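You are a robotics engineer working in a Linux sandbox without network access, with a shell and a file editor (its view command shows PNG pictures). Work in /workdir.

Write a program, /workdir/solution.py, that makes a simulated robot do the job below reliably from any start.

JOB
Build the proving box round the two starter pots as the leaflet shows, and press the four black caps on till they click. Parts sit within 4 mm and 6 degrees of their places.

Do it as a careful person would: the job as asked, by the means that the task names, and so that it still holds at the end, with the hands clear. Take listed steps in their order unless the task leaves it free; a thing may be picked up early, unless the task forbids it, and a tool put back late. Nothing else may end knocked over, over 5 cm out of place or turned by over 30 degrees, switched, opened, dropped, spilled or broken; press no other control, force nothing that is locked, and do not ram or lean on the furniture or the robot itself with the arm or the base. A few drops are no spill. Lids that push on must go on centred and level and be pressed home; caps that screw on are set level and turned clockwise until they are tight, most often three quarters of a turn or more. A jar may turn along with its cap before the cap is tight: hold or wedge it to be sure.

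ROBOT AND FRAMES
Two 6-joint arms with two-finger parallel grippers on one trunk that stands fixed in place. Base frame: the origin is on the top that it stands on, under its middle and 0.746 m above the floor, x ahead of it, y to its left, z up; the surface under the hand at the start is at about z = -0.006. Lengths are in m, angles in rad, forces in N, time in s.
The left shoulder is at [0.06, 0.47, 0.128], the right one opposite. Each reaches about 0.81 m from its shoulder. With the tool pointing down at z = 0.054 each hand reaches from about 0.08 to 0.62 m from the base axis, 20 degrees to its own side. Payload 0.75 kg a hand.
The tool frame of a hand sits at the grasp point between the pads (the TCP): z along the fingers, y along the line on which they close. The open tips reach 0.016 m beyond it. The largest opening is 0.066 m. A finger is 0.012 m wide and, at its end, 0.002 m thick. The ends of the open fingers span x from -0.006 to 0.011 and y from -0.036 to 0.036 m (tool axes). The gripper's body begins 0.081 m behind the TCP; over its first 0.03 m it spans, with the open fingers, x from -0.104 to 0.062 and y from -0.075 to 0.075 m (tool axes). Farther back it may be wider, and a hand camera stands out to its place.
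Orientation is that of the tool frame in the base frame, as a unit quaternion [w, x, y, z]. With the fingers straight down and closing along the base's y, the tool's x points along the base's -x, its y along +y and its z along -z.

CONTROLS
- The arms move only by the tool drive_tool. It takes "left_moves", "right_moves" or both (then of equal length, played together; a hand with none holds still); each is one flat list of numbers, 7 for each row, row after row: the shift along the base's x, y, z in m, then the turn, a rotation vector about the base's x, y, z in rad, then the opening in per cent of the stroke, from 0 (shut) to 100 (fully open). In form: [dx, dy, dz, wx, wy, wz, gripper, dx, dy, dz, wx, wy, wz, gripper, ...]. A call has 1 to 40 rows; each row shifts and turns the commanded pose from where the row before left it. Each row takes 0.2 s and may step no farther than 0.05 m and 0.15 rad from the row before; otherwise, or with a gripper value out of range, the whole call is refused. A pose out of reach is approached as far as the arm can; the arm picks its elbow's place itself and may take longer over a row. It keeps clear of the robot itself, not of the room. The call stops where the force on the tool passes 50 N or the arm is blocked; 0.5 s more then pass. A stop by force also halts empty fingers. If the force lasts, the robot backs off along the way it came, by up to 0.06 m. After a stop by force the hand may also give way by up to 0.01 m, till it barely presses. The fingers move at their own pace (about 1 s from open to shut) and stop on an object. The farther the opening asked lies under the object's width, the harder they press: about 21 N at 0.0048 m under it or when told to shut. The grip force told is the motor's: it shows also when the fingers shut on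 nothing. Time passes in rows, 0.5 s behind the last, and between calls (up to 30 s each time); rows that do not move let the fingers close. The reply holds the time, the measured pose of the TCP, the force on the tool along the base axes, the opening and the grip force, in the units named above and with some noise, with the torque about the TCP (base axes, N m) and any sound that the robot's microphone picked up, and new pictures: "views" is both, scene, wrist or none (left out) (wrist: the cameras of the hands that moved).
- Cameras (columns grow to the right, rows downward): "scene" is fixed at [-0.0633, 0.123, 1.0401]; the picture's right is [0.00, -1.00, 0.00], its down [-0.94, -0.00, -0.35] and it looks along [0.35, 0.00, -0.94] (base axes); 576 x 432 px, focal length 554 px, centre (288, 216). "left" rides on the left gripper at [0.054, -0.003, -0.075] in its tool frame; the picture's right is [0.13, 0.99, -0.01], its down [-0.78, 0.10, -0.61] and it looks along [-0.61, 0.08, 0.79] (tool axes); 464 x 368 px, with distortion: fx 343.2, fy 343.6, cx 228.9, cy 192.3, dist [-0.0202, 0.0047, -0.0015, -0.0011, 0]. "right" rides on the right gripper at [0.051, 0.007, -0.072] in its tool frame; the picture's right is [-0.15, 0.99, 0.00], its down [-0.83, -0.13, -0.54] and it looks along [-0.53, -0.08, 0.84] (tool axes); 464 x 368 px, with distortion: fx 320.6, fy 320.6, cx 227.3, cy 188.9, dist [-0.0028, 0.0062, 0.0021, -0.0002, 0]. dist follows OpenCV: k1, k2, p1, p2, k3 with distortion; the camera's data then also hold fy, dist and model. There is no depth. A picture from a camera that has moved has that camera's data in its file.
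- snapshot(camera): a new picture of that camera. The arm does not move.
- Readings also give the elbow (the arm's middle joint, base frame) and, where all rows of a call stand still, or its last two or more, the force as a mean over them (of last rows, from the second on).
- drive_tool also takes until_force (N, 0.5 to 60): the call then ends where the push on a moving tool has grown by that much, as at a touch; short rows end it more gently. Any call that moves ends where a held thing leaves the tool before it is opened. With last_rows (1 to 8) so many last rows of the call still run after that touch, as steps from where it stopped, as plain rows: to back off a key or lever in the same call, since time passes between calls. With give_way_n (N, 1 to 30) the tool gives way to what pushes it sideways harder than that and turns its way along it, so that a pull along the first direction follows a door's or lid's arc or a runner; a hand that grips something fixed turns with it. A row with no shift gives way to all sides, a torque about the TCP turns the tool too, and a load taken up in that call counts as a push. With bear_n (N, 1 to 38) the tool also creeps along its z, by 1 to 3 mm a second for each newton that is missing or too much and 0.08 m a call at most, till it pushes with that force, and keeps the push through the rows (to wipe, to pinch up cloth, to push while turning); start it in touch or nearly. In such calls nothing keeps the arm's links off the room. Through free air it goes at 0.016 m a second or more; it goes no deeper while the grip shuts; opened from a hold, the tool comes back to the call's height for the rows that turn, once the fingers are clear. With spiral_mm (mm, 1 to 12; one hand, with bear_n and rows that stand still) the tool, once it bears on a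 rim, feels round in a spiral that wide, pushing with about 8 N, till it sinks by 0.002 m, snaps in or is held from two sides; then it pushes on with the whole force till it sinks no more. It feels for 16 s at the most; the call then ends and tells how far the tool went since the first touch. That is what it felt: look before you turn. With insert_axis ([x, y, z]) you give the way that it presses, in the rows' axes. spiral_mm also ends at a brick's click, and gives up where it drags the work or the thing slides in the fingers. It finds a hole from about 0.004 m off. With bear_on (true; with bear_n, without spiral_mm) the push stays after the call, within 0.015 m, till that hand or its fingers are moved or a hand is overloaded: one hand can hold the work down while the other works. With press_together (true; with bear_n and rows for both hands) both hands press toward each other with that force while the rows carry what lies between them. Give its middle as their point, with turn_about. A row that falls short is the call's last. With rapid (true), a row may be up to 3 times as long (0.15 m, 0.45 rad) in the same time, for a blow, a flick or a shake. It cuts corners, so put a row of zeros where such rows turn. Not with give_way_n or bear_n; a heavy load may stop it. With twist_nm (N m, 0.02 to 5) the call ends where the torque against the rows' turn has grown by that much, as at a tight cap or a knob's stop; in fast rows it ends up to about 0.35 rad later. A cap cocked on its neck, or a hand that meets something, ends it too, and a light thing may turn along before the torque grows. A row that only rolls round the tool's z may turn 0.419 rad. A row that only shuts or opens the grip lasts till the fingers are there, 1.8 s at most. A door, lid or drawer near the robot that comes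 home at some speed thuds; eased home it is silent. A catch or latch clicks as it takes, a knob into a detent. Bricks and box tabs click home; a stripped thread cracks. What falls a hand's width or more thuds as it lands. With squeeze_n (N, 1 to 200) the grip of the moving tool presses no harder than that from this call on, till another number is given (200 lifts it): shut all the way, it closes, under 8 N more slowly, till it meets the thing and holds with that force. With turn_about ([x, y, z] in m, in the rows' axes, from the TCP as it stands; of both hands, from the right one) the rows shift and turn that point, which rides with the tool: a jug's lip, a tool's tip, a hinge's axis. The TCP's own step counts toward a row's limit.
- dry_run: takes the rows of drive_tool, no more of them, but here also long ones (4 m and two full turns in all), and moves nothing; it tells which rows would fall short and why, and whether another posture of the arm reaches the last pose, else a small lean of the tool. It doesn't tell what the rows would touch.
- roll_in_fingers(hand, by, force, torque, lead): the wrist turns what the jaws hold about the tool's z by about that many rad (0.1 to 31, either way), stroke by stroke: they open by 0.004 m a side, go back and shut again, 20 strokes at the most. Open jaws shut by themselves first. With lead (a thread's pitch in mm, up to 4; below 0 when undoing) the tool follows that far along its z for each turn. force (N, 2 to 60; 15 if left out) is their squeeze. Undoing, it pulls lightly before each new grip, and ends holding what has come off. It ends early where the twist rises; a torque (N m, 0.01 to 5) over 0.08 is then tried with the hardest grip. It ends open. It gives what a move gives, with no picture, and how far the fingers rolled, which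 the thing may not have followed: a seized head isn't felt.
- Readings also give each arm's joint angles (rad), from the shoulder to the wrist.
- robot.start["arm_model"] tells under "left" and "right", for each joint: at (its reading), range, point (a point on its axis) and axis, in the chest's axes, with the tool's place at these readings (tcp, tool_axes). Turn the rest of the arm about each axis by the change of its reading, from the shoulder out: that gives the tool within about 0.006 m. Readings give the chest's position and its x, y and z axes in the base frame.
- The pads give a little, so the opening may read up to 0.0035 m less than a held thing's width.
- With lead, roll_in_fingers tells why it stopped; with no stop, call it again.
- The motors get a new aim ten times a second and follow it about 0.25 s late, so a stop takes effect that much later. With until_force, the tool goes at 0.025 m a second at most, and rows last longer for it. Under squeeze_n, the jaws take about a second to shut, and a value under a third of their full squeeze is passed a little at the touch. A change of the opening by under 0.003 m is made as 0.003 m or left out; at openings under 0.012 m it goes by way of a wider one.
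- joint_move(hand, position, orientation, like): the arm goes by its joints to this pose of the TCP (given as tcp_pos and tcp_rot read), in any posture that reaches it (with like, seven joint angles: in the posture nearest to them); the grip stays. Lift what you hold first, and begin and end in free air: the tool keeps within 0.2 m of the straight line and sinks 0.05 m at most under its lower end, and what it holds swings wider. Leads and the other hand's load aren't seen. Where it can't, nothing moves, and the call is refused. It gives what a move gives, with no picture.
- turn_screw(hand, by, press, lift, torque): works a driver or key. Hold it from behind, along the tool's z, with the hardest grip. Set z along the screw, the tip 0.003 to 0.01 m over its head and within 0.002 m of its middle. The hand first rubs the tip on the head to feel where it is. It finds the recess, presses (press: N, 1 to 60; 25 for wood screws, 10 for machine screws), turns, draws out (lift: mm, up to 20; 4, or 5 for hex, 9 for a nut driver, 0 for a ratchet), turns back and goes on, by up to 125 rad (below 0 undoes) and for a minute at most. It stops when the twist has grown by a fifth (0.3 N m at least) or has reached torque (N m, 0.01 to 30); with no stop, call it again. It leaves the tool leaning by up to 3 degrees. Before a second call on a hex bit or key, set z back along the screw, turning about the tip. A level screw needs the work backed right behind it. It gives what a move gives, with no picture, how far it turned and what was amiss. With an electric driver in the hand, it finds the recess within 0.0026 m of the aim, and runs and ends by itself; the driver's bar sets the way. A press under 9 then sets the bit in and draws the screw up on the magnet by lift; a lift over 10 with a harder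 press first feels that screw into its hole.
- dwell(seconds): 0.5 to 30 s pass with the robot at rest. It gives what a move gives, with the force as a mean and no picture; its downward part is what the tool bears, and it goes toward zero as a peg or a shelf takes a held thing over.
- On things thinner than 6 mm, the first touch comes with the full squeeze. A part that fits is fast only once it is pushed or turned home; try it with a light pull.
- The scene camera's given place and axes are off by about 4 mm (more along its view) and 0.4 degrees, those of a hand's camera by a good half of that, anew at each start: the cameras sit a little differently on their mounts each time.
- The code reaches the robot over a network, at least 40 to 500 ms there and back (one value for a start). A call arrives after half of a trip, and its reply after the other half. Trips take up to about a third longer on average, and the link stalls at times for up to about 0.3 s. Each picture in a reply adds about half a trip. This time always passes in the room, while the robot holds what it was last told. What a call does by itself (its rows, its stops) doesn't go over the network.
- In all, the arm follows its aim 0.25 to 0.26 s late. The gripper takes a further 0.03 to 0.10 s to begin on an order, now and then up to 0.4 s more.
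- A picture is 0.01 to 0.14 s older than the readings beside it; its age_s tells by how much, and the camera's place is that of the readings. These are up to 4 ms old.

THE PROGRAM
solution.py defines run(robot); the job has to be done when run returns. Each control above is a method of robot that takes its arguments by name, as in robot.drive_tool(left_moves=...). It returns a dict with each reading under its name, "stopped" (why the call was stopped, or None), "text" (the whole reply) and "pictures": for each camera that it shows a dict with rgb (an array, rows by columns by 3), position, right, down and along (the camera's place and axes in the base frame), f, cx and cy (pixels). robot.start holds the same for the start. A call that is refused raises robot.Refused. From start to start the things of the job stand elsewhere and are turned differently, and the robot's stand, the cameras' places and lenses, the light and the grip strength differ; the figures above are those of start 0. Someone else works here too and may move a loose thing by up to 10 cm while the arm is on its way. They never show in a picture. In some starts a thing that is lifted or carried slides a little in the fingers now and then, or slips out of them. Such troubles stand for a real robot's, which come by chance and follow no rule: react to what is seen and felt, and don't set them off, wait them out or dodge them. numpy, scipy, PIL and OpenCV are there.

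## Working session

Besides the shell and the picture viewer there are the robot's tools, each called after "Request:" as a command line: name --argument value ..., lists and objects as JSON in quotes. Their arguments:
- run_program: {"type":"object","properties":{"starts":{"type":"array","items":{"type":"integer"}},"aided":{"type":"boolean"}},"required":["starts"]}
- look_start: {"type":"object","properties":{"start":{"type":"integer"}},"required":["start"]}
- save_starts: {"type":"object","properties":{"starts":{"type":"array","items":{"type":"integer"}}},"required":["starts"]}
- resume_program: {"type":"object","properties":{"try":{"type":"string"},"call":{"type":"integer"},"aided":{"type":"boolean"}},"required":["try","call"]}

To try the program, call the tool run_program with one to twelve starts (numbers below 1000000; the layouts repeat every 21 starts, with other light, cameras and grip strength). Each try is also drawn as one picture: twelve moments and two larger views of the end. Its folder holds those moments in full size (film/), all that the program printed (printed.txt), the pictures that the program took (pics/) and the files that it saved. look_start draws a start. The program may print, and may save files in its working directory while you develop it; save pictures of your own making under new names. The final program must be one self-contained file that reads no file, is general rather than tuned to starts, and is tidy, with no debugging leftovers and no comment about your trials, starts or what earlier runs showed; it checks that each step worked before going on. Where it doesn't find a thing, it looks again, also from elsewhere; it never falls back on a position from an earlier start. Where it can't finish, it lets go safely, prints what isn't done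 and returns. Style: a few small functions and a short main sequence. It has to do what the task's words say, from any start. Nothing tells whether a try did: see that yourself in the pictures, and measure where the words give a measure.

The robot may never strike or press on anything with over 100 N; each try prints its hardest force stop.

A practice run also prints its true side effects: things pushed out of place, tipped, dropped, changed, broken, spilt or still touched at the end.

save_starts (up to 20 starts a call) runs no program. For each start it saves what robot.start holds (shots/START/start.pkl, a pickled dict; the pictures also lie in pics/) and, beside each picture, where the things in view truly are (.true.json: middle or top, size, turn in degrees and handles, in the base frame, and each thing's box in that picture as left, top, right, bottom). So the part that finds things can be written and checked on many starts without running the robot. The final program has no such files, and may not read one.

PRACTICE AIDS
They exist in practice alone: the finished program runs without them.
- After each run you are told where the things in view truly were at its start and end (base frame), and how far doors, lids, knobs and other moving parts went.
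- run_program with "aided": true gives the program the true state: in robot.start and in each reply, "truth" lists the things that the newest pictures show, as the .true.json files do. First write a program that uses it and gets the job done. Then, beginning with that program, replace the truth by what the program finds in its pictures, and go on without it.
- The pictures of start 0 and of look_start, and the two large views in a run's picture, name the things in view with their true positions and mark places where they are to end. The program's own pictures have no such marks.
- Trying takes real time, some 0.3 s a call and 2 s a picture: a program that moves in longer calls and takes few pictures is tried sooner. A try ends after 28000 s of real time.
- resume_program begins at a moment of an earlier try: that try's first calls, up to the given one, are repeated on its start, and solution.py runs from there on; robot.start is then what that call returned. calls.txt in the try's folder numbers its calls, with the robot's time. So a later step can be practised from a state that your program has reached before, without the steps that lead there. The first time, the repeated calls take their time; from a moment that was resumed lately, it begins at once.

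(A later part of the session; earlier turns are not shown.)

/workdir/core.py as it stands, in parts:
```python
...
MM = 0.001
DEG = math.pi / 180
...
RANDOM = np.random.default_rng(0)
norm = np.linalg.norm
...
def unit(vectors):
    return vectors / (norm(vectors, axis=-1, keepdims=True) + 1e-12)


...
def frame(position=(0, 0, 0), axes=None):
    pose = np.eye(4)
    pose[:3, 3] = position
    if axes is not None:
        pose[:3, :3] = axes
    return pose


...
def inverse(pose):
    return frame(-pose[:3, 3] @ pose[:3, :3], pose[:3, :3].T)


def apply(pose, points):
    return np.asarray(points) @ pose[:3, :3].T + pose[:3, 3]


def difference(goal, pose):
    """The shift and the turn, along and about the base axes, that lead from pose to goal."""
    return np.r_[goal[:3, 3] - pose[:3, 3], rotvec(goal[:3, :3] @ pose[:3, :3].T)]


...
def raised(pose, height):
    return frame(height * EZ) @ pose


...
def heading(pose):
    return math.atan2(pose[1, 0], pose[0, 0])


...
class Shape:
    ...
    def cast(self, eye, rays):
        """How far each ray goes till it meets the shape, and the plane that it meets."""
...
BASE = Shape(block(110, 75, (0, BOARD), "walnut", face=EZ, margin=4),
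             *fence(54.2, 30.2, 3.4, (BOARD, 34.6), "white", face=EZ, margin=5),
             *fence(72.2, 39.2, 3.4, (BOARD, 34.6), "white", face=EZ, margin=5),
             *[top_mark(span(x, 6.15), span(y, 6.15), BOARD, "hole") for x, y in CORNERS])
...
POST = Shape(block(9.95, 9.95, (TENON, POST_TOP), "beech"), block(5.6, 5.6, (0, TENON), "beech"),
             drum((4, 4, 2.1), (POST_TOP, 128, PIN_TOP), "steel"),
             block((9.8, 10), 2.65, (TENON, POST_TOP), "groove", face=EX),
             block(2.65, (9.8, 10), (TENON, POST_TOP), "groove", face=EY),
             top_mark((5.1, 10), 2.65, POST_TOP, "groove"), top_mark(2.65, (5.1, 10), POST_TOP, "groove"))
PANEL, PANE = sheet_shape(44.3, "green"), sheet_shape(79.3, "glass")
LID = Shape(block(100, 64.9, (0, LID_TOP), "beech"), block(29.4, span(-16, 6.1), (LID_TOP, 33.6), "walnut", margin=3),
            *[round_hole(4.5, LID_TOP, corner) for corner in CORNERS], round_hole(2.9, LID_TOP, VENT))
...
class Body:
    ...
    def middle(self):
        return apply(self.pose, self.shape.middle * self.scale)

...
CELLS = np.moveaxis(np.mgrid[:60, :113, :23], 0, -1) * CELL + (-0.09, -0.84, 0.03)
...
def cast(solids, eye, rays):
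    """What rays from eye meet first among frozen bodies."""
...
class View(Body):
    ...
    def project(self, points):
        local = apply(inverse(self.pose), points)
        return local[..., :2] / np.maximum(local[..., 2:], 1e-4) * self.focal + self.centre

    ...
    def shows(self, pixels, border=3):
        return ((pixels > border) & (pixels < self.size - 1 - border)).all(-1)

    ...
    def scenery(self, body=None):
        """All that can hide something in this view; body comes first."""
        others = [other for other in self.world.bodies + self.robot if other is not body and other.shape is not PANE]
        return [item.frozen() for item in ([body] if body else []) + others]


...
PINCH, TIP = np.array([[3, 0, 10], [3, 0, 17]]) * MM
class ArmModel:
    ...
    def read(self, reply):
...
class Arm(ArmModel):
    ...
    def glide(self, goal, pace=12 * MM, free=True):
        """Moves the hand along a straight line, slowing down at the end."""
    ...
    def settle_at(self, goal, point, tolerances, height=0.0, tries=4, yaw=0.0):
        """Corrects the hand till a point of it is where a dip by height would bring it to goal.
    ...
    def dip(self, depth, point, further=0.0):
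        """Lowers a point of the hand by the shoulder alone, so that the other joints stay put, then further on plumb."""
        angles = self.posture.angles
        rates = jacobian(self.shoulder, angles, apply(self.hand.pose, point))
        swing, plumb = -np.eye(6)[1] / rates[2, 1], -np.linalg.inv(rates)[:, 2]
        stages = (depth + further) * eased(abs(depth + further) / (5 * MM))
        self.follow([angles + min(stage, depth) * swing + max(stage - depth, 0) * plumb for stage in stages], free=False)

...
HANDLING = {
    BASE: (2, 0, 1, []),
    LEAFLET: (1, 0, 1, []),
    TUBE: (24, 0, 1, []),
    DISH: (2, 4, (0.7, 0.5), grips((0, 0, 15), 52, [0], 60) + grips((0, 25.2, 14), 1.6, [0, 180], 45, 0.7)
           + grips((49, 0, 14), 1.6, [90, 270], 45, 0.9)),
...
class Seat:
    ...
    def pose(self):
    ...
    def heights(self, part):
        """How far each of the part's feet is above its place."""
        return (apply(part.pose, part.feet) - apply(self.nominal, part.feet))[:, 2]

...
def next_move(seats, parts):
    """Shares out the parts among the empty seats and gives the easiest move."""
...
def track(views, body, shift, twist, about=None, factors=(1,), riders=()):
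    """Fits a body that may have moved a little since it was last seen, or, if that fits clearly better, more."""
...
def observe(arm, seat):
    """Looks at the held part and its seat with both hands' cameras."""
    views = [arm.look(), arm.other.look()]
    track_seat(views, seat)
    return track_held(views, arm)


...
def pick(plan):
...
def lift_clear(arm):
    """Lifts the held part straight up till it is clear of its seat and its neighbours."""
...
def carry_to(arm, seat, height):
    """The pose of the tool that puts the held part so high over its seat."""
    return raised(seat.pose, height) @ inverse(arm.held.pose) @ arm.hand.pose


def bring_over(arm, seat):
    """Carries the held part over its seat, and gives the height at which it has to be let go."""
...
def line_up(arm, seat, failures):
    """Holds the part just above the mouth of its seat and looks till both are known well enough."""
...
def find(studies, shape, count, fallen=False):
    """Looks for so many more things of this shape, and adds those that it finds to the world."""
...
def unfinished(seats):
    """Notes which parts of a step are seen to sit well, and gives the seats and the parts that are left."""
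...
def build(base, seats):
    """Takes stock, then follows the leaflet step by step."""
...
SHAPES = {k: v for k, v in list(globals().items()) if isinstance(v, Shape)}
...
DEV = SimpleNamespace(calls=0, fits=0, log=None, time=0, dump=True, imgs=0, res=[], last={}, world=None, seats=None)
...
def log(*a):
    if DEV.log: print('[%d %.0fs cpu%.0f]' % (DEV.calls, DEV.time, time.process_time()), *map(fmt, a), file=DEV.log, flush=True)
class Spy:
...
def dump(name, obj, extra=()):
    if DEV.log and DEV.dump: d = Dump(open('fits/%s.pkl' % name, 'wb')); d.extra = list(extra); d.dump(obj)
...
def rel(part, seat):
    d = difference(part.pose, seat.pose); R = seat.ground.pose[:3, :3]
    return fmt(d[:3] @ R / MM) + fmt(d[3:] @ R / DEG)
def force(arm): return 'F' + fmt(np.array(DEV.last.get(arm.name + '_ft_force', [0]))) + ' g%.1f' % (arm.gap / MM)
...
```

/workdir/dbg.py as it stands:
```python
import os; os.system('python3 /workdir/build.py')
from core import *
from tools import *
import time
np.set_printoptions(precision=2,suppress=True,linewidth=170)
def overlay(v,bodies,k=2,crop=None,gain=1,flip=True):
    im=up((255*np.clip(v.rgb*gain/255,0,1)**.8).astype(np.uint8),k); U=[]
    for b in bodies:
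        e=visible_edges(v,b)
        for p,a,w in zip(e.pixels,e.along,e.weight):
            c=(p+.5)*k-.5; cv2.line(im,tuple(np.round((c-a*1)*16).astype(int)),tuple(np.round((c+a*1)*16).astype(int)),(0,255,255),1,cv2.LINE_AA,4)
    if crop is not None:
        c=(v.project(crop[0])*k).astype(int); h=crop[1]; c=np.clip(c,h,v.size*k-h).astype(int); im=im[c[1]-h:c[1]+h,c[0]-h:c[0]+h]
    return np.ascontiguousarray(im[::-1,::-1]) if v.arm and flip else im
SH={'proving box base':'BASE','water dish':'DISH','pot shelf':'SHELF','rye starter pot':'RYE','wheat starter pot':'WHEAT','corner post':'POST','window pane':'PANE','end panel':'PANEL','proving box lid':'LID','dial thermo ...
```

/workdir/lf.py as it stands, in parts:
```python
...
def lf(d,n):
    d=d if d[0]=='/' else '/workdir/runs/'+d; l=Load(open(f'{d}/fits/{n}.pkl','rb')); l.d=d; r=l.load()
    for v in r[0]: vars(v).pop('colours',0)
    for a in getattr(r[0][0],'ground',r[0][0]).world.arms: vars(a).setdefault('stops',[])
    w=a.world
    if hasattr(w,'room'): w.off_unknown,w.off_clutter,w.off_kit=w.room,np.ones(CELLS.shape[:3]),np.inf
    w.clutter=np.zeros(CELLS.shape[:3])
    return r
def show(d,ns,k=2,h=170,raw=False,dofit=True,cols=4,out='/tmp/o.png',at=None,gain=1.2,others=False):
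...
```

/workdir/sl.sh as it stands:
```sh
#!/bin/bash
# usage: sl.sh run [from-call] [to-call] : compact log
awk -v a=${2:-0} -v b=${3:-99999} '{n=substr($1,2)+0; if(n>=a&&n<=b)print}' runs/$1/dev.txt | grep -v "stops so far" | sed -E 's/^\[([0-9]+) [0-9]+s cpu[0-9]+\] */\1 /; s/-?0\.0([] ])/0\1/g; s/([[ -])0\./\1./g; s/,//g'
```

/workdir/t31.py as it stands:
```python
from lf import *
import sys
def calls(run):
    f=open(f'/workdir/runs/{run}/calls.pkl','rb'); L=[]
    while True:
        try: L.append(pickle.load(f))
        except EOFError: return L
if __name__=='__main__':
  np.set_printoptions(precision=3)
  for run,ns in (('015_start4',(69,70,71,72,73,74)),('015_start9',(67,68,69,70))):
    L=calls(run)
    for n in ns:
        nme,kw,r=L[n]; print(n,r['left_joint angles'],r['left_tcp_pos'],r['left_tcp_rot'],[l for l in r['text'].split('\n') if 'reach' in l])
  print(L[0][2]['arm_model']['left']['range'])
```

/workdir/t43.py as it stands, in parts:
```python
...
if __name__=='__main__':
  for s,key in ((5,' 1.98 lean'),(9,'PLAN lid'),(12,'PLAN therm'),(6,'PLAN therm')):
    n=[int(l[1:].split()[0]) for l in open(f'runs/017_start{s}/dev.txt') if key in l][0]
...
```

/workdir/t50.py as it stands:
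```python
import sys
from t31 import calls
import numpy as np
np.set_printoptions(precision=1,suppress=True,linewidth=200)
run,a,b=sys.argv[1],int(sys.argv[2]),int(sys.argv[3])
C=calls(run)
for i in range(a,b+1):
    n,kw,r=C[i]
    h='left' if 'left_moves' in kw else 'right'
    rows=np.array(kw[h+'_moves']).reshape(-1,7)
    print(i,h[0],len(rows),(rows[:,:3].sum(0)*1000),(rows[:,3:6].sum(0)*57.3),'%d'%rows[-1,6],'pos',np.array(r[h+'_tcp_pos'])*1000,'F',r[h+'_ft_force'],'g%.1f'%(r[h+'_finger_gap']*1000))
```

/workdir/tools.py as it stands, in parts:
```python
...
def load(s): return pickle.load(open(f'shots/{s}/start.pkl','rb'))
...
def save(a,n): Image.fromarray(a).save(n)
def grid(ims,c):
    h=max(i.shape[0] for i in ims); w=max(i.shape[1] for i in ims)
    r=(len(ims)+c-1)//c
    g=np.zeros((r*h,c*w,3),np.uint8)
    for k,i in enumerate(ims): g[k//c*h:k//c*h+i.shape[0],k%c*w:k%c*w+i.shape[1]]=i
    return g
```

```bash
cd /workdir && cat build.py
cat > src/z_res.py <<'E'


class Load(pickle.Unpickler):
    def persistent_load(s, p):
        if p[0] == 'shape': return SHAPES[p[1]]
        if p[0] == 'grips': return HANDLING[SHAPES[p[1]]][3]
        if p[0] == 'class': return globals()[p[1]]
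        if p[0] == 'img': return cv2.imread(f'{s.d}/fits/i{p[1]}.png')
        if p[0] in ('room', 'clutter'): return np.load(f'{s.d}/fits/{p[0]}.npy')
        if p[0] == 'cov':
            c = np.zeros((p[1], p[1])); c[np.ix_(p[2], p[2])] = np.frombuffer(p[3]).reshape(len(p[2]), -1); return c
def restore(robot, d, n):
    l = Load(open(f'/workdir/runs/{d}/fits/fill{n}.pkl', 'rb')); l.d = '/workdir/runs/' + d
    seats, step = l.load(); w = seats[0].ground.world
    w.clutter = np.zeros(CELLS.shape[:3]) - 3 * (w.off_unknown > 0) + 3 * (w.off_clutter < 0)
    DEV.world, DEV.seats, DEV.calls = w, seats, n
    for a in w.arms: a.robot = robot; vars(a.view).pop('colours', 0); a.read(robot.start)
    return seats, step
def run(robot):
    try: exec(open('/workdir/res.cfg').read(), globals()); main(Spy(robot))
    except Exception: log(traceback.format_exc()); print(traceback.format_exc()[-600:])
E
cat > res.cfg <<'E'
def main(robot):
    seats, step = restore(robot, '018_start28', N)
    plan = next_move(step, unfinished(step)[1]); arm, part, seat = plan.arm, plan.part, plan.seat
    DEV.seat = seat
    pick(plan); lift_clear(arm); bring_over(arm, seat)
    out = open('exp.txt', 'w')
    for k in range(70):
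        line_up(arm, seat, int(k % 6 == 0))
        off = np.zeros(3); off[k % 2] = RANDOM.uniform(-2.4, 2.4) * MM
        foot = (inverse(arm.hand.pose) @ part.pose)[:3, 3]
        arm.settle_at(frame(seat.ground.pose[:3, :3] @ off) @ carry_to(arm, seat, seat.entry), foot, part.tolerances * (.6, 1, 1, 1, 1, .6), 4.5 * MM, 12, heading(seat.pose))
        r = [rel(part, seat)]
        arm.dip(seat.heights(part).mean() - seat.entry + 3 * MM, foot); r.append(rel(part, seat))
        arm.dip(3 * MM, foot); r.append(rel(part, seat))
        observe(arm, seat); r.append(rel(part, seat))
        print(k, '%.1f' % (seat.entry / MM), *r, force(arm), file=out, flush=True)
        arm.glide(raised(arm.hand.pose, 9 * MM), free=False)
E
./sl.sh 018_start28 | grep "PLAN.*panel"; ls runs/018_start28/fits/fill3*
```

```text
import glob,sys,re
src=''.join(open(f).read() for f in sorted(glob.glob('/workdir/src/[a-y]_*.py')))
dev=open('/workdir/src/z_dev.py').read()
import os; open('/tmp/core%d'%os.getpid(),'w').write(src+dev); os.replace('/tmp/core%d'%os.getpid(),'/workdir/core.py')
if len(sys.argv)>1:
    extra={'final':'','dev':dev}.get(sys.argv[1]); extra=dev+open('/workdir/src/z_%s.py'%sys.argv[1]).read() if extra is None else extra
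    open('/workdir/solution.py','w').write(src+extra)
    import runpy; assert 'run' in runpy.run_path('/workdir/solution.py'); print('built', sys.argv[1])
327 PLAN right end panel right .02 lean 0 [419.3 -448.8 4.4]
449 PLAN left end panel right .08 lean 8 [395.9 -327.4 4.4]
runs/018_start28/fits/fill300.pkl
runs/018_start28/fits/fill327.pkl
```

```bash
cd /workdir && sed -i "s/'018_start28', N/'018_start28', 327/" res.cfg && python3 build.py res && cat > t55.py <<'E'
import runpy,sys
from t31 import calls
from types import SimpleNamespace as S
g=runpy.run_path('/workdir/solution.py')
seats,step=g['restore'](S(start=calls('018_start28')[327][2]),'018_start28',327)
p=g['next_move'](step,g['unfinished'](step)[1]); print(p.cost,p.seat.name)
E
python3 t55.py
```

```text
built res
0.024145444109405317 right end panel
```

Request:
resume_program --try "018_start28" --call 327

```text
start 28: the program ran to its end; ended at 2750 s after 1137 calls; force stops 0; side effects: warmer end1 is still touched; picture: runs/019_start28/film.png
truly, at the start (base frame, m): proving box base middle [0.338, -0.129, 0.013], turned -79.0 degrees; water dish middle [0.105, 0.209, 0.012], turned -123.0 degrees; pot shelf middle [0.263, 0.203, 0.03], turned -79.0 degrees; rye starter pot middle [0.193, 0.053, 0.036], turned -79.0 degrees; wheat starter pot middle [0.288, 0.071, 0.036], turned -79.0 degrees; corner post middle [0.329, -0.319, 0.071], turned -79.0 degrees; corner post middle [0.342, -0.385, 0.071], turned 11.0 degrees; corner post middle [0.354, -0.45, 0.071], turned -79.0 degrees; corner post middle [0.367, -0.516, 0.071], turned -86.0 degrees; window pane middle [0.463, -0.347, 0.053], turned -79.0 degrees; end panel middle [0.394, -0.325, 0.053], turned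 -79.0 degrees; window pane middle [0.521, -0.336, 0.053], turned -79.0 degrees; end panel middle [0.417, -0.446, 0.053], turned -79.0 degrees; proving box lid middle [0.388, 0.171, 0.022], turned 101.0 degrees; dial thermometer middle [0.441, -0.526, 0.022], turned -117.0 degrees; post cap middle [0.264, -0.331, 0.014], turned -79.0 degrees
truly, at the end (base frame, m): proving box base middle [0.338, -0.129, 0.013], turned -79.0 degrees; pot shelf middle [0.338, -0.128, 0.05], turned 101.0 degrees; rye starter pot middle [0.331, -0.091, 0.079], turned -79.0 degrees; wheat starter pot middle [0.345, -0.164, 0.079], turned -81.0 degrees; corner post middle [0.37, -0.038, 0.075], turned -169.0 degrees; corner post middle [0.402, -0.202, 0.075], turned 102.0 degrees; corner post middle [0.305, -0.221, 0.075], turned 10.0 degrees; corner post middle [0.274, -0.056, 0.075], turned -78.0 degrees; window pane middle [0.463, -0.347, 0.053], turned -79.0 degrees; end panel middle [0.394, -0.325, 0.053], turned -79.0 degrees; window pane middle [0.521, -0.336, 0.053], turned -79.0 degrees; end panel middle [0.353, -0.211, 0.173], turned 11.0 degrees; proving box lid middle [0.388, 0.171, 0.022], turned 101.0 degrees; dial thermometer middle [0.441, -0.526, 0.022], turned -117.0 degrees; post cap middle [0.264, -0.331, 0.014], turned -79.0 degrees; post cap middle [0.277, -0.397, 0.014], turned -79.0 degrees
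```

```bash
cd /workdir && cat > t56.py <<'E'
import re,sys,numpy as np
A=np.array([[float(x) for x in re.findall(r'-?\d+\.?\d*',l)] for l in open(f'runs/{sys.argv[1]}/exp.txt')])
for ax in(0,1):
    B=A[ax::2]; print('across' if ax==0 else 'along')
    for r in B[np.argsort(B[:,2+ax])]:
        hi=r[22]+abs(r[23])/57.3*44-r[1]
        print('%2d hov %4.1f %4.1f yaw%4.1f | %4.1f %4.1f %4.1f | %4.1f %4.1f %4.1f | %4.1f %4.1f roll%4.1f hi %4.1f %s'%(r[0],r[2],r[3],r[7],r[8],r[9],r[10]-r[1],r[14],r[15],r[16]-r[1],r[20],r[21],r[23],hi,'IN' if hi<-2.5 else ''))
E
python3 t56.py 019_start28
```

```text
across
16 hov -2.6 -0.1 yaw 0.2 | -3.2  0.7  0.3 | -3.4  1.2  0.3 | -3.2  1.5 roll-0.4 hi  0.8 
48 hov -2.4 -0.5 yaw 0.1 | -2.9  0.2  0.9 | -3.2  0.7  0.8 | -3.2  0.3 roll-1.0 hi  1.8 
32 hov -2.2  0.1 yaw 0.1 | -2.3  0.6  0.7 | -2.1  0.3  0.7 | -2.1  0.3 roll-0.4 hi  0.9 
46 hov -2.0 -1.0 yaw 0.1 | -1.9 -0.7 -0.6 | -2.0 -0.6 -0.7 | -1.8 -1.1 roll-0.9 hi -0.0 
 6 hov -1.9  0.4 yaw 0.0 | -2.7  1.2 -0.2 | -2.7  1.2 -0.2 | -2.9  1.6 roll-0.6 hi  0.8 
22 hov -1.8 -0.4 yaw-0.0 | -1.9 -0.4  0.4 | -1.9 -0.2  0.3 | -2.0 -0.3 roll-0.8 hi  1.2 
26 hov -1.7 -0.7 yaw-0.0 | -2.2 -0.8  0.2 | -2.2 -0.9  0.1 | -1.9 -0.3 roll 0.1 hi  0.2 
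60 hov -1.2 -0.3 yaw 0.1 | -1.7  0.6  0.9 | -1.7  0.6  1.0 | -1.7  1.0 roll-0.7 hi  1.3 
68 hov -1.1  0.5 yaw-0.3 | -1.3  1.1  0.4 | -1.6  1.5  0.4 | -2.0  1.8 roll-0.1 hi  0.6 
10 hov -1.0 -0.7 yaw 0.1 | -0.6 -1.1  0.2 | -0.8 -0.7  0.2 | -0.8 -0.5 roll-0.5 hi  0.8 
 8 hov -0.7  0.3 yaw 0.1 | -0.7  0.6  0.4 | -0.9  0.8  0.4 | -0.7  0.9 roll-0.4 hi  0.6 
28 hov -0.5  0.3 yaw 0.0 | -0.2 -0.4 -2.1 | -0.2 -0.2 -2.9 | -0.1 -0.2 roll-0.5 hi -2.6 IN
38 hov -0.1  0.5 yaw 0.0 | -0.5  0.7 -1.1 | -0.5  1.2 -2.8 | -0.3  1.3 roll-0.8 hi -2.4 
58 hov  0.2  0.3 yaw-0.0 |  0.4 -0.0  0.0 |  0.2  0.3  0.0 |  0.3 -0.0 roll-0.7 hi  0.4 
44 hov  0.3  0.5 yaw 0.0 |  0.3  0.7 -0.6 |  0.4  0.5 -0.6 |  0.1  0.5 roll-1.0 hi  0.1 
12 hov  0.4 -0.3 yaw-0.1 |  0.3 -1.0 -3.2 |  1.2 -1.8 -6.0 |  1.0 -1.4 roll-1.1 hi -5.1 IN
42 hov  0.5  0.4 yaw 0.1 |  0.2  0.8 -0.2 |  0.5  0.3 -0.3 |  0.3  0.3 roll-0.6 hi  0.2 
20 hov  0.5 -0.3 yaw 0.0 | -0.0  0.6  0.5 | -0.1  0.8  0.5 | -0.3  0.8 roll-0.5 hi  0.8 
 0 hov  0.8  0.2 yaw-0.2 |  0.4  0.4 -2.6 | -0.4  1.8 -4.5 | -0.3  1.8 roll-0.8 hi -4.1 IN
18 hov  1.0 -0.8 yaw-0.1 |  0.9 -0.4 -2.0 |  0.8 -0.5 -3.6 |  1.1 -1.4 roll-1.6 hi -2.3 
34 hov  1.1 -0.1 yaw 0.0 |  1.0  0.3 -1.5 |  0.5  1.0 -2.0 |  0.5  1.1 roll-0.4 hi -1.7 
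24 hov  1.3  0.4 yaw 0.0 |  0.5  1.9 -1.7 |  0.3  2.3 -5.1 |  0.5  2.0 roll-0.2 hi -4.8 IN
64 hov  1.3  0.6 yaw-0.1 |  0.7  1.2 -1.7 |  0.8  1.3 -3.2 |  0.4  1.3 roll-0.6 hi -2.9 IN
54 hov  1.4  1.1 yaw-0.1 |  1.3  1.0 -2.0 |  1.9 -0.2 -4.4 |  1.6 -0.4 roll-1.0 hi -8.4 IN
50 hov  1.5 -0.5 yaw-0.0 |  1.3  0.0 -1.4 |  1.2 -0.2 -4.1 |  1.2 -0.3 roll-0.9 hi -3.1 IN
66 hov  1.7 -0.5 yaw 0.0 |  1.1  1.0 -1.5 |  0.9  0.8 -3.0 |  1.0  0.7 roll-0.6 hi -2.8 IN
62 hov  1.8  0.1 yaw-0.1 |  1.9  0.1 -1.1 |  1.6  0.4 -2.3 |  1.5  0.8 roll-0.4 hi -2.0 
14 hov  1.8 -0.1 yaw 0.1 |  1.8  0.9 -0.5 |  1.3  1.7 -1.0 |  1.1  1.6 roll-0.4 hi -0.6 
30 hov  1.9 -0.7 yaw 0.1 |  1.5 -0.6 -0.7 |  1.0  0.2 -2.0 |  1.1  0.3 roll-0.8 hi -1.4 
52 hov  2.0  0.1 yaw-0.1 |  2.2 -0.2 -0.2 |  2.3 -0.3 -0.2 |  2.1 -0.7 roll-0.9 hi  0.5 
 2 hov  2.0 -0.9 yaw 0.1 |  1.6 -0.3  4.1 |  1.9 -0.8  4.1 |  2.3 -0.9 roll-0.3 hi  0.2 
 4 hov  2.2 -0.2 yaw-0.1 |  2.4 -0.3 -2.0 |  2.4 -0.5 -3.5 |  1.9 -0.1 roll-1.1 hi -2.7 IN
56 hov  2.3 -0.0 yaw 0.0 |  2.2  0.5  0.6 |  2.2  0.7  0.7 |  2.4  0.8 roll-0.2 hi  0.9 
36 hov  2.5 -0.3 yaw 0.1 |  2.0  0.7 -1.0 |  1.1  2.1 -3.1 |  1.3  1.8 roll-0.0 hi -3.3 IN
40 hov  2.6  0.4 yaw 0.1 |  2.8 -0.1  0.8 |  2.7  0.2  0.9 |  2.5  0.7 roll-0.5 hi  1.0 
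along
43 hov -0.3 -2.7 yaw 0.0 | -0.6 -2.4 -0.3 | -0.8 -1.9 -0.4 | -0.6 -1.7 roll-0.9 hi  0.2 
23 hov -0.6 -1.7 yaw 0.1 | -1.1 -1.1  0.3 | -1.2 -0.7  0.3 | -1.2 -0.7 roll-0.5 hi  0.8 
59 hov -0.2 -1.2 yaw 0.0 | -0.2 -1.2 -0.2 | -0.2 -1.2 -0.3 | -0.2 -1.3 roll-0.8 hi  0.3 
61 hov -0.0 -1.1 yaw 0.1 | -0.3 -0.4 -0.6 | -0.4 -0.3 -0.7 | -0.4 -0.5 roll-1.3 hi  0.3 
55 hov  0.3 -1.0 yaw-0.0 | -0.1 -0.9 -1.8 | -0.0 -1.1 -4.8 |  0.2 -1.2 roll-1.2 hi -3.7 IN
15 hov  0.4 -1.0 yaw 0.0 |  0.2 -1.1 -1.2 |  0.2 -0.7 -2.5 |  0.2 -0.4 roll-0.8 hi -1.7 
65 hov -0.4 -0.9 yaw 0.0 | -0.8 -0.6  0.2 | -0.8 -0.6  0.1 | -0.5 -0.7 roll-0.1 hi  0.3 
53 hov -0.1 -0.8 yaw-0.1 | -0.2 -1.1  0.4 | -0.1 -1.2  0.4 | -0.2 -1.2 roll-0.2 hi  0.5 
69 hov -0.4 -0.7 yaw 0.1 |  0.1 -1.8 -3.4 | -0.1 -1.3 -4.5 | -0.0 -1.0 roll-1.2 hi -3.4 IN
11 hov -0.0 -0.5 yaw-0.0 | -0.5  0.1  0.4 | -0.2 -0.5  0.4 | -0.2 -0.3 roll-0.7 hi  0.9 
17 hov  0.7 -0.3 yaw-0.1 |  0.3  0.3 -1.3 |  0.5  0.6 -3.9 |  0.4  0.4 roll-0.5 hi -3.4 IN
 1 hov  0.1 -0.3 yaw 0.0 |  0.2 -0.3 -1.1 | -0.0  0.1 -1.2 |  0.1 -0.2 roll-0.1 hi -1.0 
63 hov  0.8 -0.3 yaw-0.0 |  1.3 -0.6 -2.0 |  1.3 -0.5 -3.2 |  1.3 -0.4 roll-0.9 hi -2.7 IN
39 hov  0.3 -0.2 yaw-0.1 |  0.7 -1.1 -2.6 |  1.3 -1.4 -5.1 |  1.2 -1.2 roll-1.5 hi -3.8 IN
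41 hov  0.5 -0.1 yaw-0.0 |  0.5 -0.1 -2.0 |  0.9 -0.1 -4.8 |  0.7 -0.3 roll-1.1 hi -3.9 IN
 9 hov -0.1 -0.1 yaw-0.1 | -0.3  0.3  0.3 | -1.0  2.1  0.3 | -1.2  2.1 roll 0.0 hi  0.2 
 7 hov  0.1 -0.0 yaw 0.0 | -0.4  0.6  0.0 | -0.7  1.0  0.1 | -0.8  1.1 roll-0.1 hi  0.1 
 5 hov  0.3  0.1 yaw 0.1 | -0.0  0.4 -2.1 |  0.3  0.4 -3.7 |  0.3  0.4 roll-1.0 hi -3.0 IN
57 hov -0.0  0.3 yaw 0.0 | -0.2  0.1  0.0 | -0.2  0.1  0.0 | -0.1  0.8 roll-0.7 hi  0.3 
45 hov -0.2  0.4 yaw 0.0 | -0.4  0.9 -0.1 | -0.1  0.3 -0.1 | -0.2  0.7 roll-0.1 hi -0.1 
33 hov  0.5  0.6 yaw-0.0 | -0.5  1.9 -0.7 | -1.2  3.3 -1.8 | -1.0  3.0 roll 0.2 hi -1.2 
21 hov  0.1  1.1 yaw 0.0 |  0.7  0.0 -2.9 |  1.0 -1.1 -5.0 |  1.3 -1.4 roll-1.5 hi -3.8 IN
27 hov -0.7  1.1 yaw-0.0 | -0.5  1.3 -0.3 | -0.9  2.0 -0.7 | -0.8  1.9 roll-0.3 hi -0.6 
29 hov  0.9  1.1 yaw-0.1 |  1.0  1.3 -1.6 |  0.7  1.7 -2.1 |  1.0  2.0 roll-0.1 hi -1.9 
37 hov -0.7  1.2 yaw-0.0 | -1.3  2.1  0.5 | -1.5  2.5  0.5 | -1.3  2.4 roll-0.1 hi  0.7 
31 hov -0.3  1.4 yaw 0.0 | -0.1  0.8 -1.7 |  0.6 -0.0 -3.8 |  0.6 -0.0 roll-0.8 hi -3.4 IN
51 hov -0.1  1.5 yaw-0.1 |  0.8  0.9 -1.8 |  0.7  0.4 -2.9 |  0.9  0.7 roll-1.0 hi -2.0 
19 hov -0.3  1.6 yaw-0.1 | -1.1  2.4  0.3 | -1.0  2.3  0.3 | -0.9  2.3 roll-0.0 hi  0.4 
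47 hov -0.8  1.9 yaw 0.0 | -1.0  2.4  0.3 | -1.2  2.7  0.2 | -1.1  2.8 roll-0.2 hi  0.5 
67 hov  0.3  1.9 yaw-0.2 | -0.1  3.2 -1.2 | -0.2  3.6 -1.8 | -0.5  3.0 roll-0.1 hi -1.5 
 3 hov  0.9  2.0 yaw-0.2 |  0.5  2.5 -1.9 |  0.8  2.4 -3.5 |  0.4  2.3 roll-0.0 hi -3.5 IN
25 hov  0.5  2.1 yaw-0.1 |  0.1  2.5 -0.4 | -0.1  3.1 -0.7 | -0.2  2.8 roll-0.1 hi -0.7 
13 hov  0.4  2.3 yaw-0.0 |  0.2  2.5 -1.6 | -0.3  3.2 -1.8 | -0.4  3.1 roll-0.1 hi -1.7 
49 hov -0.0  2.7 yaw-0.2 | -0.3  3.3  0.4 | -0.7  3.8  0.4 | -0.9  3.1 roll 0.3 hi  0.5 
35 hov  0.0  2.8 yaw 0.0 | -0.1  3.4 -0.1 | -0.3  3.1 -1.4 | -0.2  3.0 roll-0.2 hi -1.0 
```

```bash
cd /workdir
python3 - <<'E'
from lf import *
import re
np.set_printoptions(precision=2)
ns=[int(m[1]) for m in re.finditer(r'fit#(\d+) PANEL (\w+)',open('runs/019_start28/dev.txt').read())]
for n in ns[1:8]+ns[8::25]:
    V,B,a,kw=lf('019_start28',n); core.track(V,B,*a,**kw)
    arm=[a for a in B.world.arms if a.held][0]
    T=inverse(arm.hand.pose)@B.pose
    base=[b for b in B.world.bodies if b.shape is BASE][0]
    P=sorted([b for b in B.world.bodies if b.shape is POST],key=lambda b:norm(b.middle-B.middle))[:2]
    P.sort(key=lambda p:p.middle[0])
    print(n,'y of corners',apply(T,np.array([(-44,0,0),(44,0,0),(-44,0,97),(44,0,97)])*MM)[:,1]/MM,'tooly',(arm.hand.pose[:3,1]@base.pose[:3,0]).round(1),*[np.r_[(apply(inverse(base.pose)@p.pose,np.array([(0,0,16),(0,0,113)])*MM)[:,0]/MM-85*B.scale),(heading(inverse(base.pose)@p.pose)/DEG+45)%90-45] for p in P])
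print(B.scale)
show('019_start28',[ns[3],ns[33]],k=2,h=None,cols=2,others=True)
E
```

```text
2 y of corners [ 0.71  0.26 -0.06 -0.5 ] tooly -0.0 [ 0.11 -0.28 -0.67] [-0.13  0.41  0.11]
4 y of corners [-0.82 -0.31 -0.56 -0.05] tooly -1.0 [ 0.16 -0.21 -0.59] [0.11 0.42 0.51]
6 y of corners [-1.02 -0.37 -0.6   0.06] tooly -1.0 [ 0.13 -0.27 -0.66] [0.12 0.48 0.37]
8 y of corners [-0.75 -0.4  -0.44 -0.1 ] tooly -1.0 [ 0.04 -0.42 -0.6 ] [0.25 0.43 0.36]
10 y of corners [-0.58 -0.41 -0.33 -0.16] tooly -1.0 [-0.15 -0.73 -0.42] [0.35 0.55 0.32]
12 y of corners [-0.55 -0.55 -0.26 -0.26] tooly -1.0 [-0.14 -0.7  -0.33] [0.31 0.49 0.44]
14 y of corners [-0.49 -0.69 -0.19 -0.39] tooly -1.0 [-0.17 -0.71 -0.21] [0.32 0.46 0.56]
16 y of corners [-0.51 -0.78 -0.15 -0.42] tooly -1.0 [-0.19 -0.74 -0.14] [0.29 0.36 0.48]
66 y of corners [-0.44 -0.69 -0.24 -0.49] tooly -1.0 [ 0.42  0.07 -1.43] [-0.04 -0.52 -0.94]
116 y of corners [-0.4  -0.72 -0.18 -0.49] tooly -1.0 [ 0.29 -0.51 -0.26] [ 0.08 -0.65 -0.73]
166 y of corners [-0.5  -0.47 -0.37 -0.34] tooly -1.0 [-0.13 -0.51 -0.88] [ 0.03 -1.12  1.15]
216 y of corners [-0.52 -0.59 -0.31 -0.37] tooly -1.0 [ 0.12 -0.48  0.  ] [-0.02 -0.72 -0.13]
266 y of corners [-1.6  -0.66 -0.73  0.21] tooly -1.0 [ 0.09 -0.68 -0.26] [ 0.09 -0.09  0.73]
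0.9852808184376032
```

View /tmp/o.png

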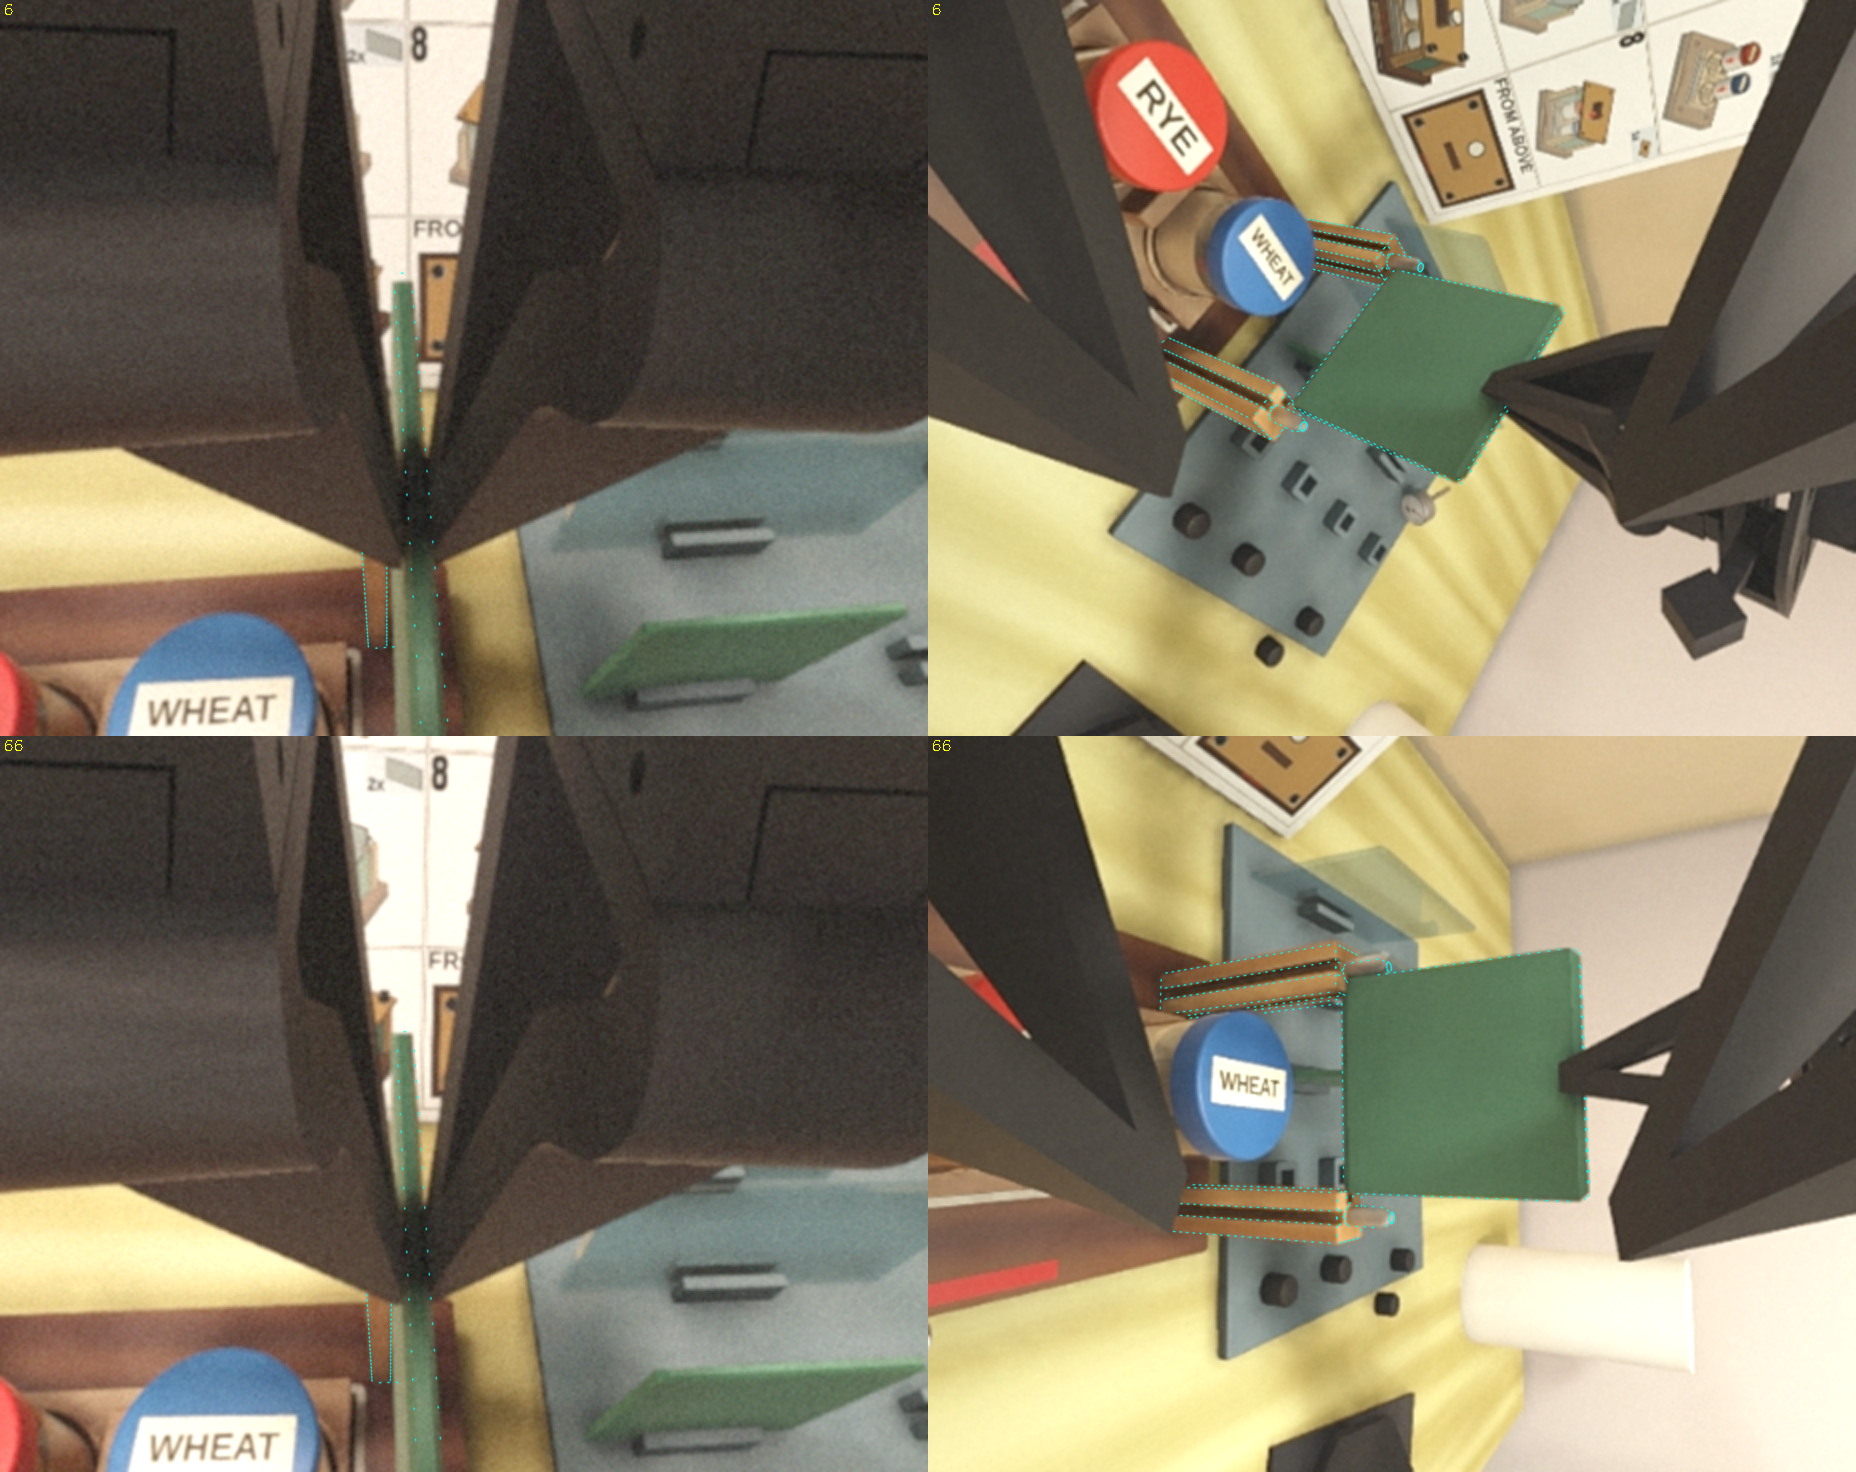

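```bash
cd /workdir && cat > t57.py <<'E'
from lf import *
import re,glob,collections,sys
np.set_printoptions(precision=2)
D=collections.defaultdict(list)
for f in sorted(sum([glob.glob(f'runs/{r}_start*/dev.txt') for r in sys.argv[1:]],[])):
    for l in open(f):
        m=re.search(r'fit#(\d+) (\w+)',l)
        if m: last=m
        if 'PLAN' in l: k=0
        if 'lined' in l and last[2] in('PANEL','PANE','POST','LID') and k==0:
            k=1
            V,B,a,kw=lf(f[5:-8],int(last[1])); arm=[a for a in B.world.arms if a.held][0]
            T=inverse(arm.hand.pose)@B.pose
            n=T[:3,abs(T[1,:2]).argmax()]; n=n*np.sign(n[1])
            o=T[:3,3]-(T[:3,1]*16*MM*B.scale if B.shape is LID else 0)
            D[last[2],arm.name].append(((o-PINCH)@n/MM,-n[2]/DEG,-n[0]/DEG))
            if last[2]=='PANEL' and not any(b.shape is PANEL and b.seat for b in B.world.bodies):
                base=[b for b in B.world.bodies if b.shape is BASE][0]
                for p in B.world.bodies:
                    if p.shape is POST:
                        d=difference(p.pose,p.seat.nominal); R=base.pose[:3,:3]
                        D['stand',arm.name,p.seat.name].append(np.r_[d[:3]@R/MM,(p.pose[:3,2]@R)[:2]*100,d[5]/DEG])
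for k in sorted(D): A=np.array(D[k]); print(k,len(A),np.median(A,0),A.std(0))
E
python3 t57.py 015 017 018
```

```text
('LID', 'left') 25 [-0.08  0.05 -0.04] [0.24 0.24 0.17]
('LID', 'right') 1 [ 0.15 -0.24  0.12] [0. 0. 0.]
('PANE', 'left') 13 [-0.1   0.54 -0.19] [0.2  1.03 0.3 ]
('PANE', 'right') 34 [0.15 0.08 0.19] [0.47 0.61 0.38]
('PANEL', 'left') 24 [0.13 0.51 0.2 ] [0.22 0.72 0.37]
('PANEL', 'right') 31 [ 0.07 -0.34  0.08] [0.25 0.42 0.37]
('POST', 'left') 26 [ 0.04 -0.18  0.18] [0.06 0.66 0.43]
('POST', 'right') 70 [-0.02 -0.1   0.26] [0.05 0.48 0.45]
('stand', 'left', 'post 1') 13 [ 0.02 -0.15  0.12  0.06  0.02  0.18] [0.21 0.66 0.2  0.26 0.44 1.64]
('stand', 'left', 'post 2') 13 [-0.16  0.03  0.01  0.05 -0.08 -0.04] [0.21 0.38 0.17 0.21 0.23 0.49]
('stand', 'left', 'post 3') 13 [ 0.07  0.4   0.13  0.14 -0.23  0.08] [0.2  0.27 0.19 0.17 0.21 0.37]
('stand', 'left', 'post 4') 13 [-0.12  0.12  0.04 -0.08 -0.04  0.09] [0.23 0.25 0.28 0.2  0.26 0.5 ]
('stand', 'right', 'post 1') 13 [-0.05 -0.13  0.25 -0.15  0.17  0.35] [0.18 0.22 0.15 0.11 0.13 0.55]
('stand', 'right', 'post 2') 13 [ 0.12 -0.03  0.02 -0.27 -0.05  0.05] [0.3  0.28 0.21 0.23 0.22 0.64]
('stand', 'right', 'post 3') 13 [ 0.08  0.06  0.09 -0.01  0.01  0.26] [0.29 0.24 0.17 0.29 0.2  0.6 ]
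('stand', 'right', 'post 4') 13 [-0.14  0.38  0.19 -0.09 -0.12 -0.59] [0.19 0.27 0.18 0.25 0.27 0.45]
```

```bash
cd /workdir && cat > t58.py <<'E'
from lf import *
import re,glob,sys
ims={PANEL:[],PANE:[]}
for f in sorted(glob.glob('runs/018_start*/dev.txt')):
    txt=open(f).read(); a=txt.index('end panel'); b=txt.find('PLAN lid')
    for m in re.finditer(r'fit#(\d+) PANEL?\*? ',txt[a:b]):
        V,B,a_,kw=lf(f[5:-8],int(m[1]))
        for v in V:
          for P in B.world.bodies:
            if P.shape in ims:
              for s in(-1,1):
                for z in (2,95):
                  c=apply(P.pose,np.array((s*(P.shape.high[0]/MM-3),0,z))*MM*P.scale); e=apply(inverse(P.pose),v.pose[:3,3]); d=norm(v.pose[:3,3]-c)
                  if d<.2 and abs(e[1])>.3*d and v.shows(v.project(c),20) and cast(v.scenery(P),v.pose[:3,3],unit(c-v.pose[:3,3])[None]).solid[0]==0:
                    im=overlay(v,[],5,(c,110),1.3); cv2.putText(im,'%s %s %d z%d'%(f[14:-8],m[1],d*1000,z),(3,14),0,.5,(255,255,0)); ims[P.shape].append((d,len(ims[P.shape]),im))
save(grid([i[2] for k in ims for i in sorted(ims[k])[:18:3]],6),'/tmp/o.png')
E
python3 t58.py
```

```text
(no output)
```

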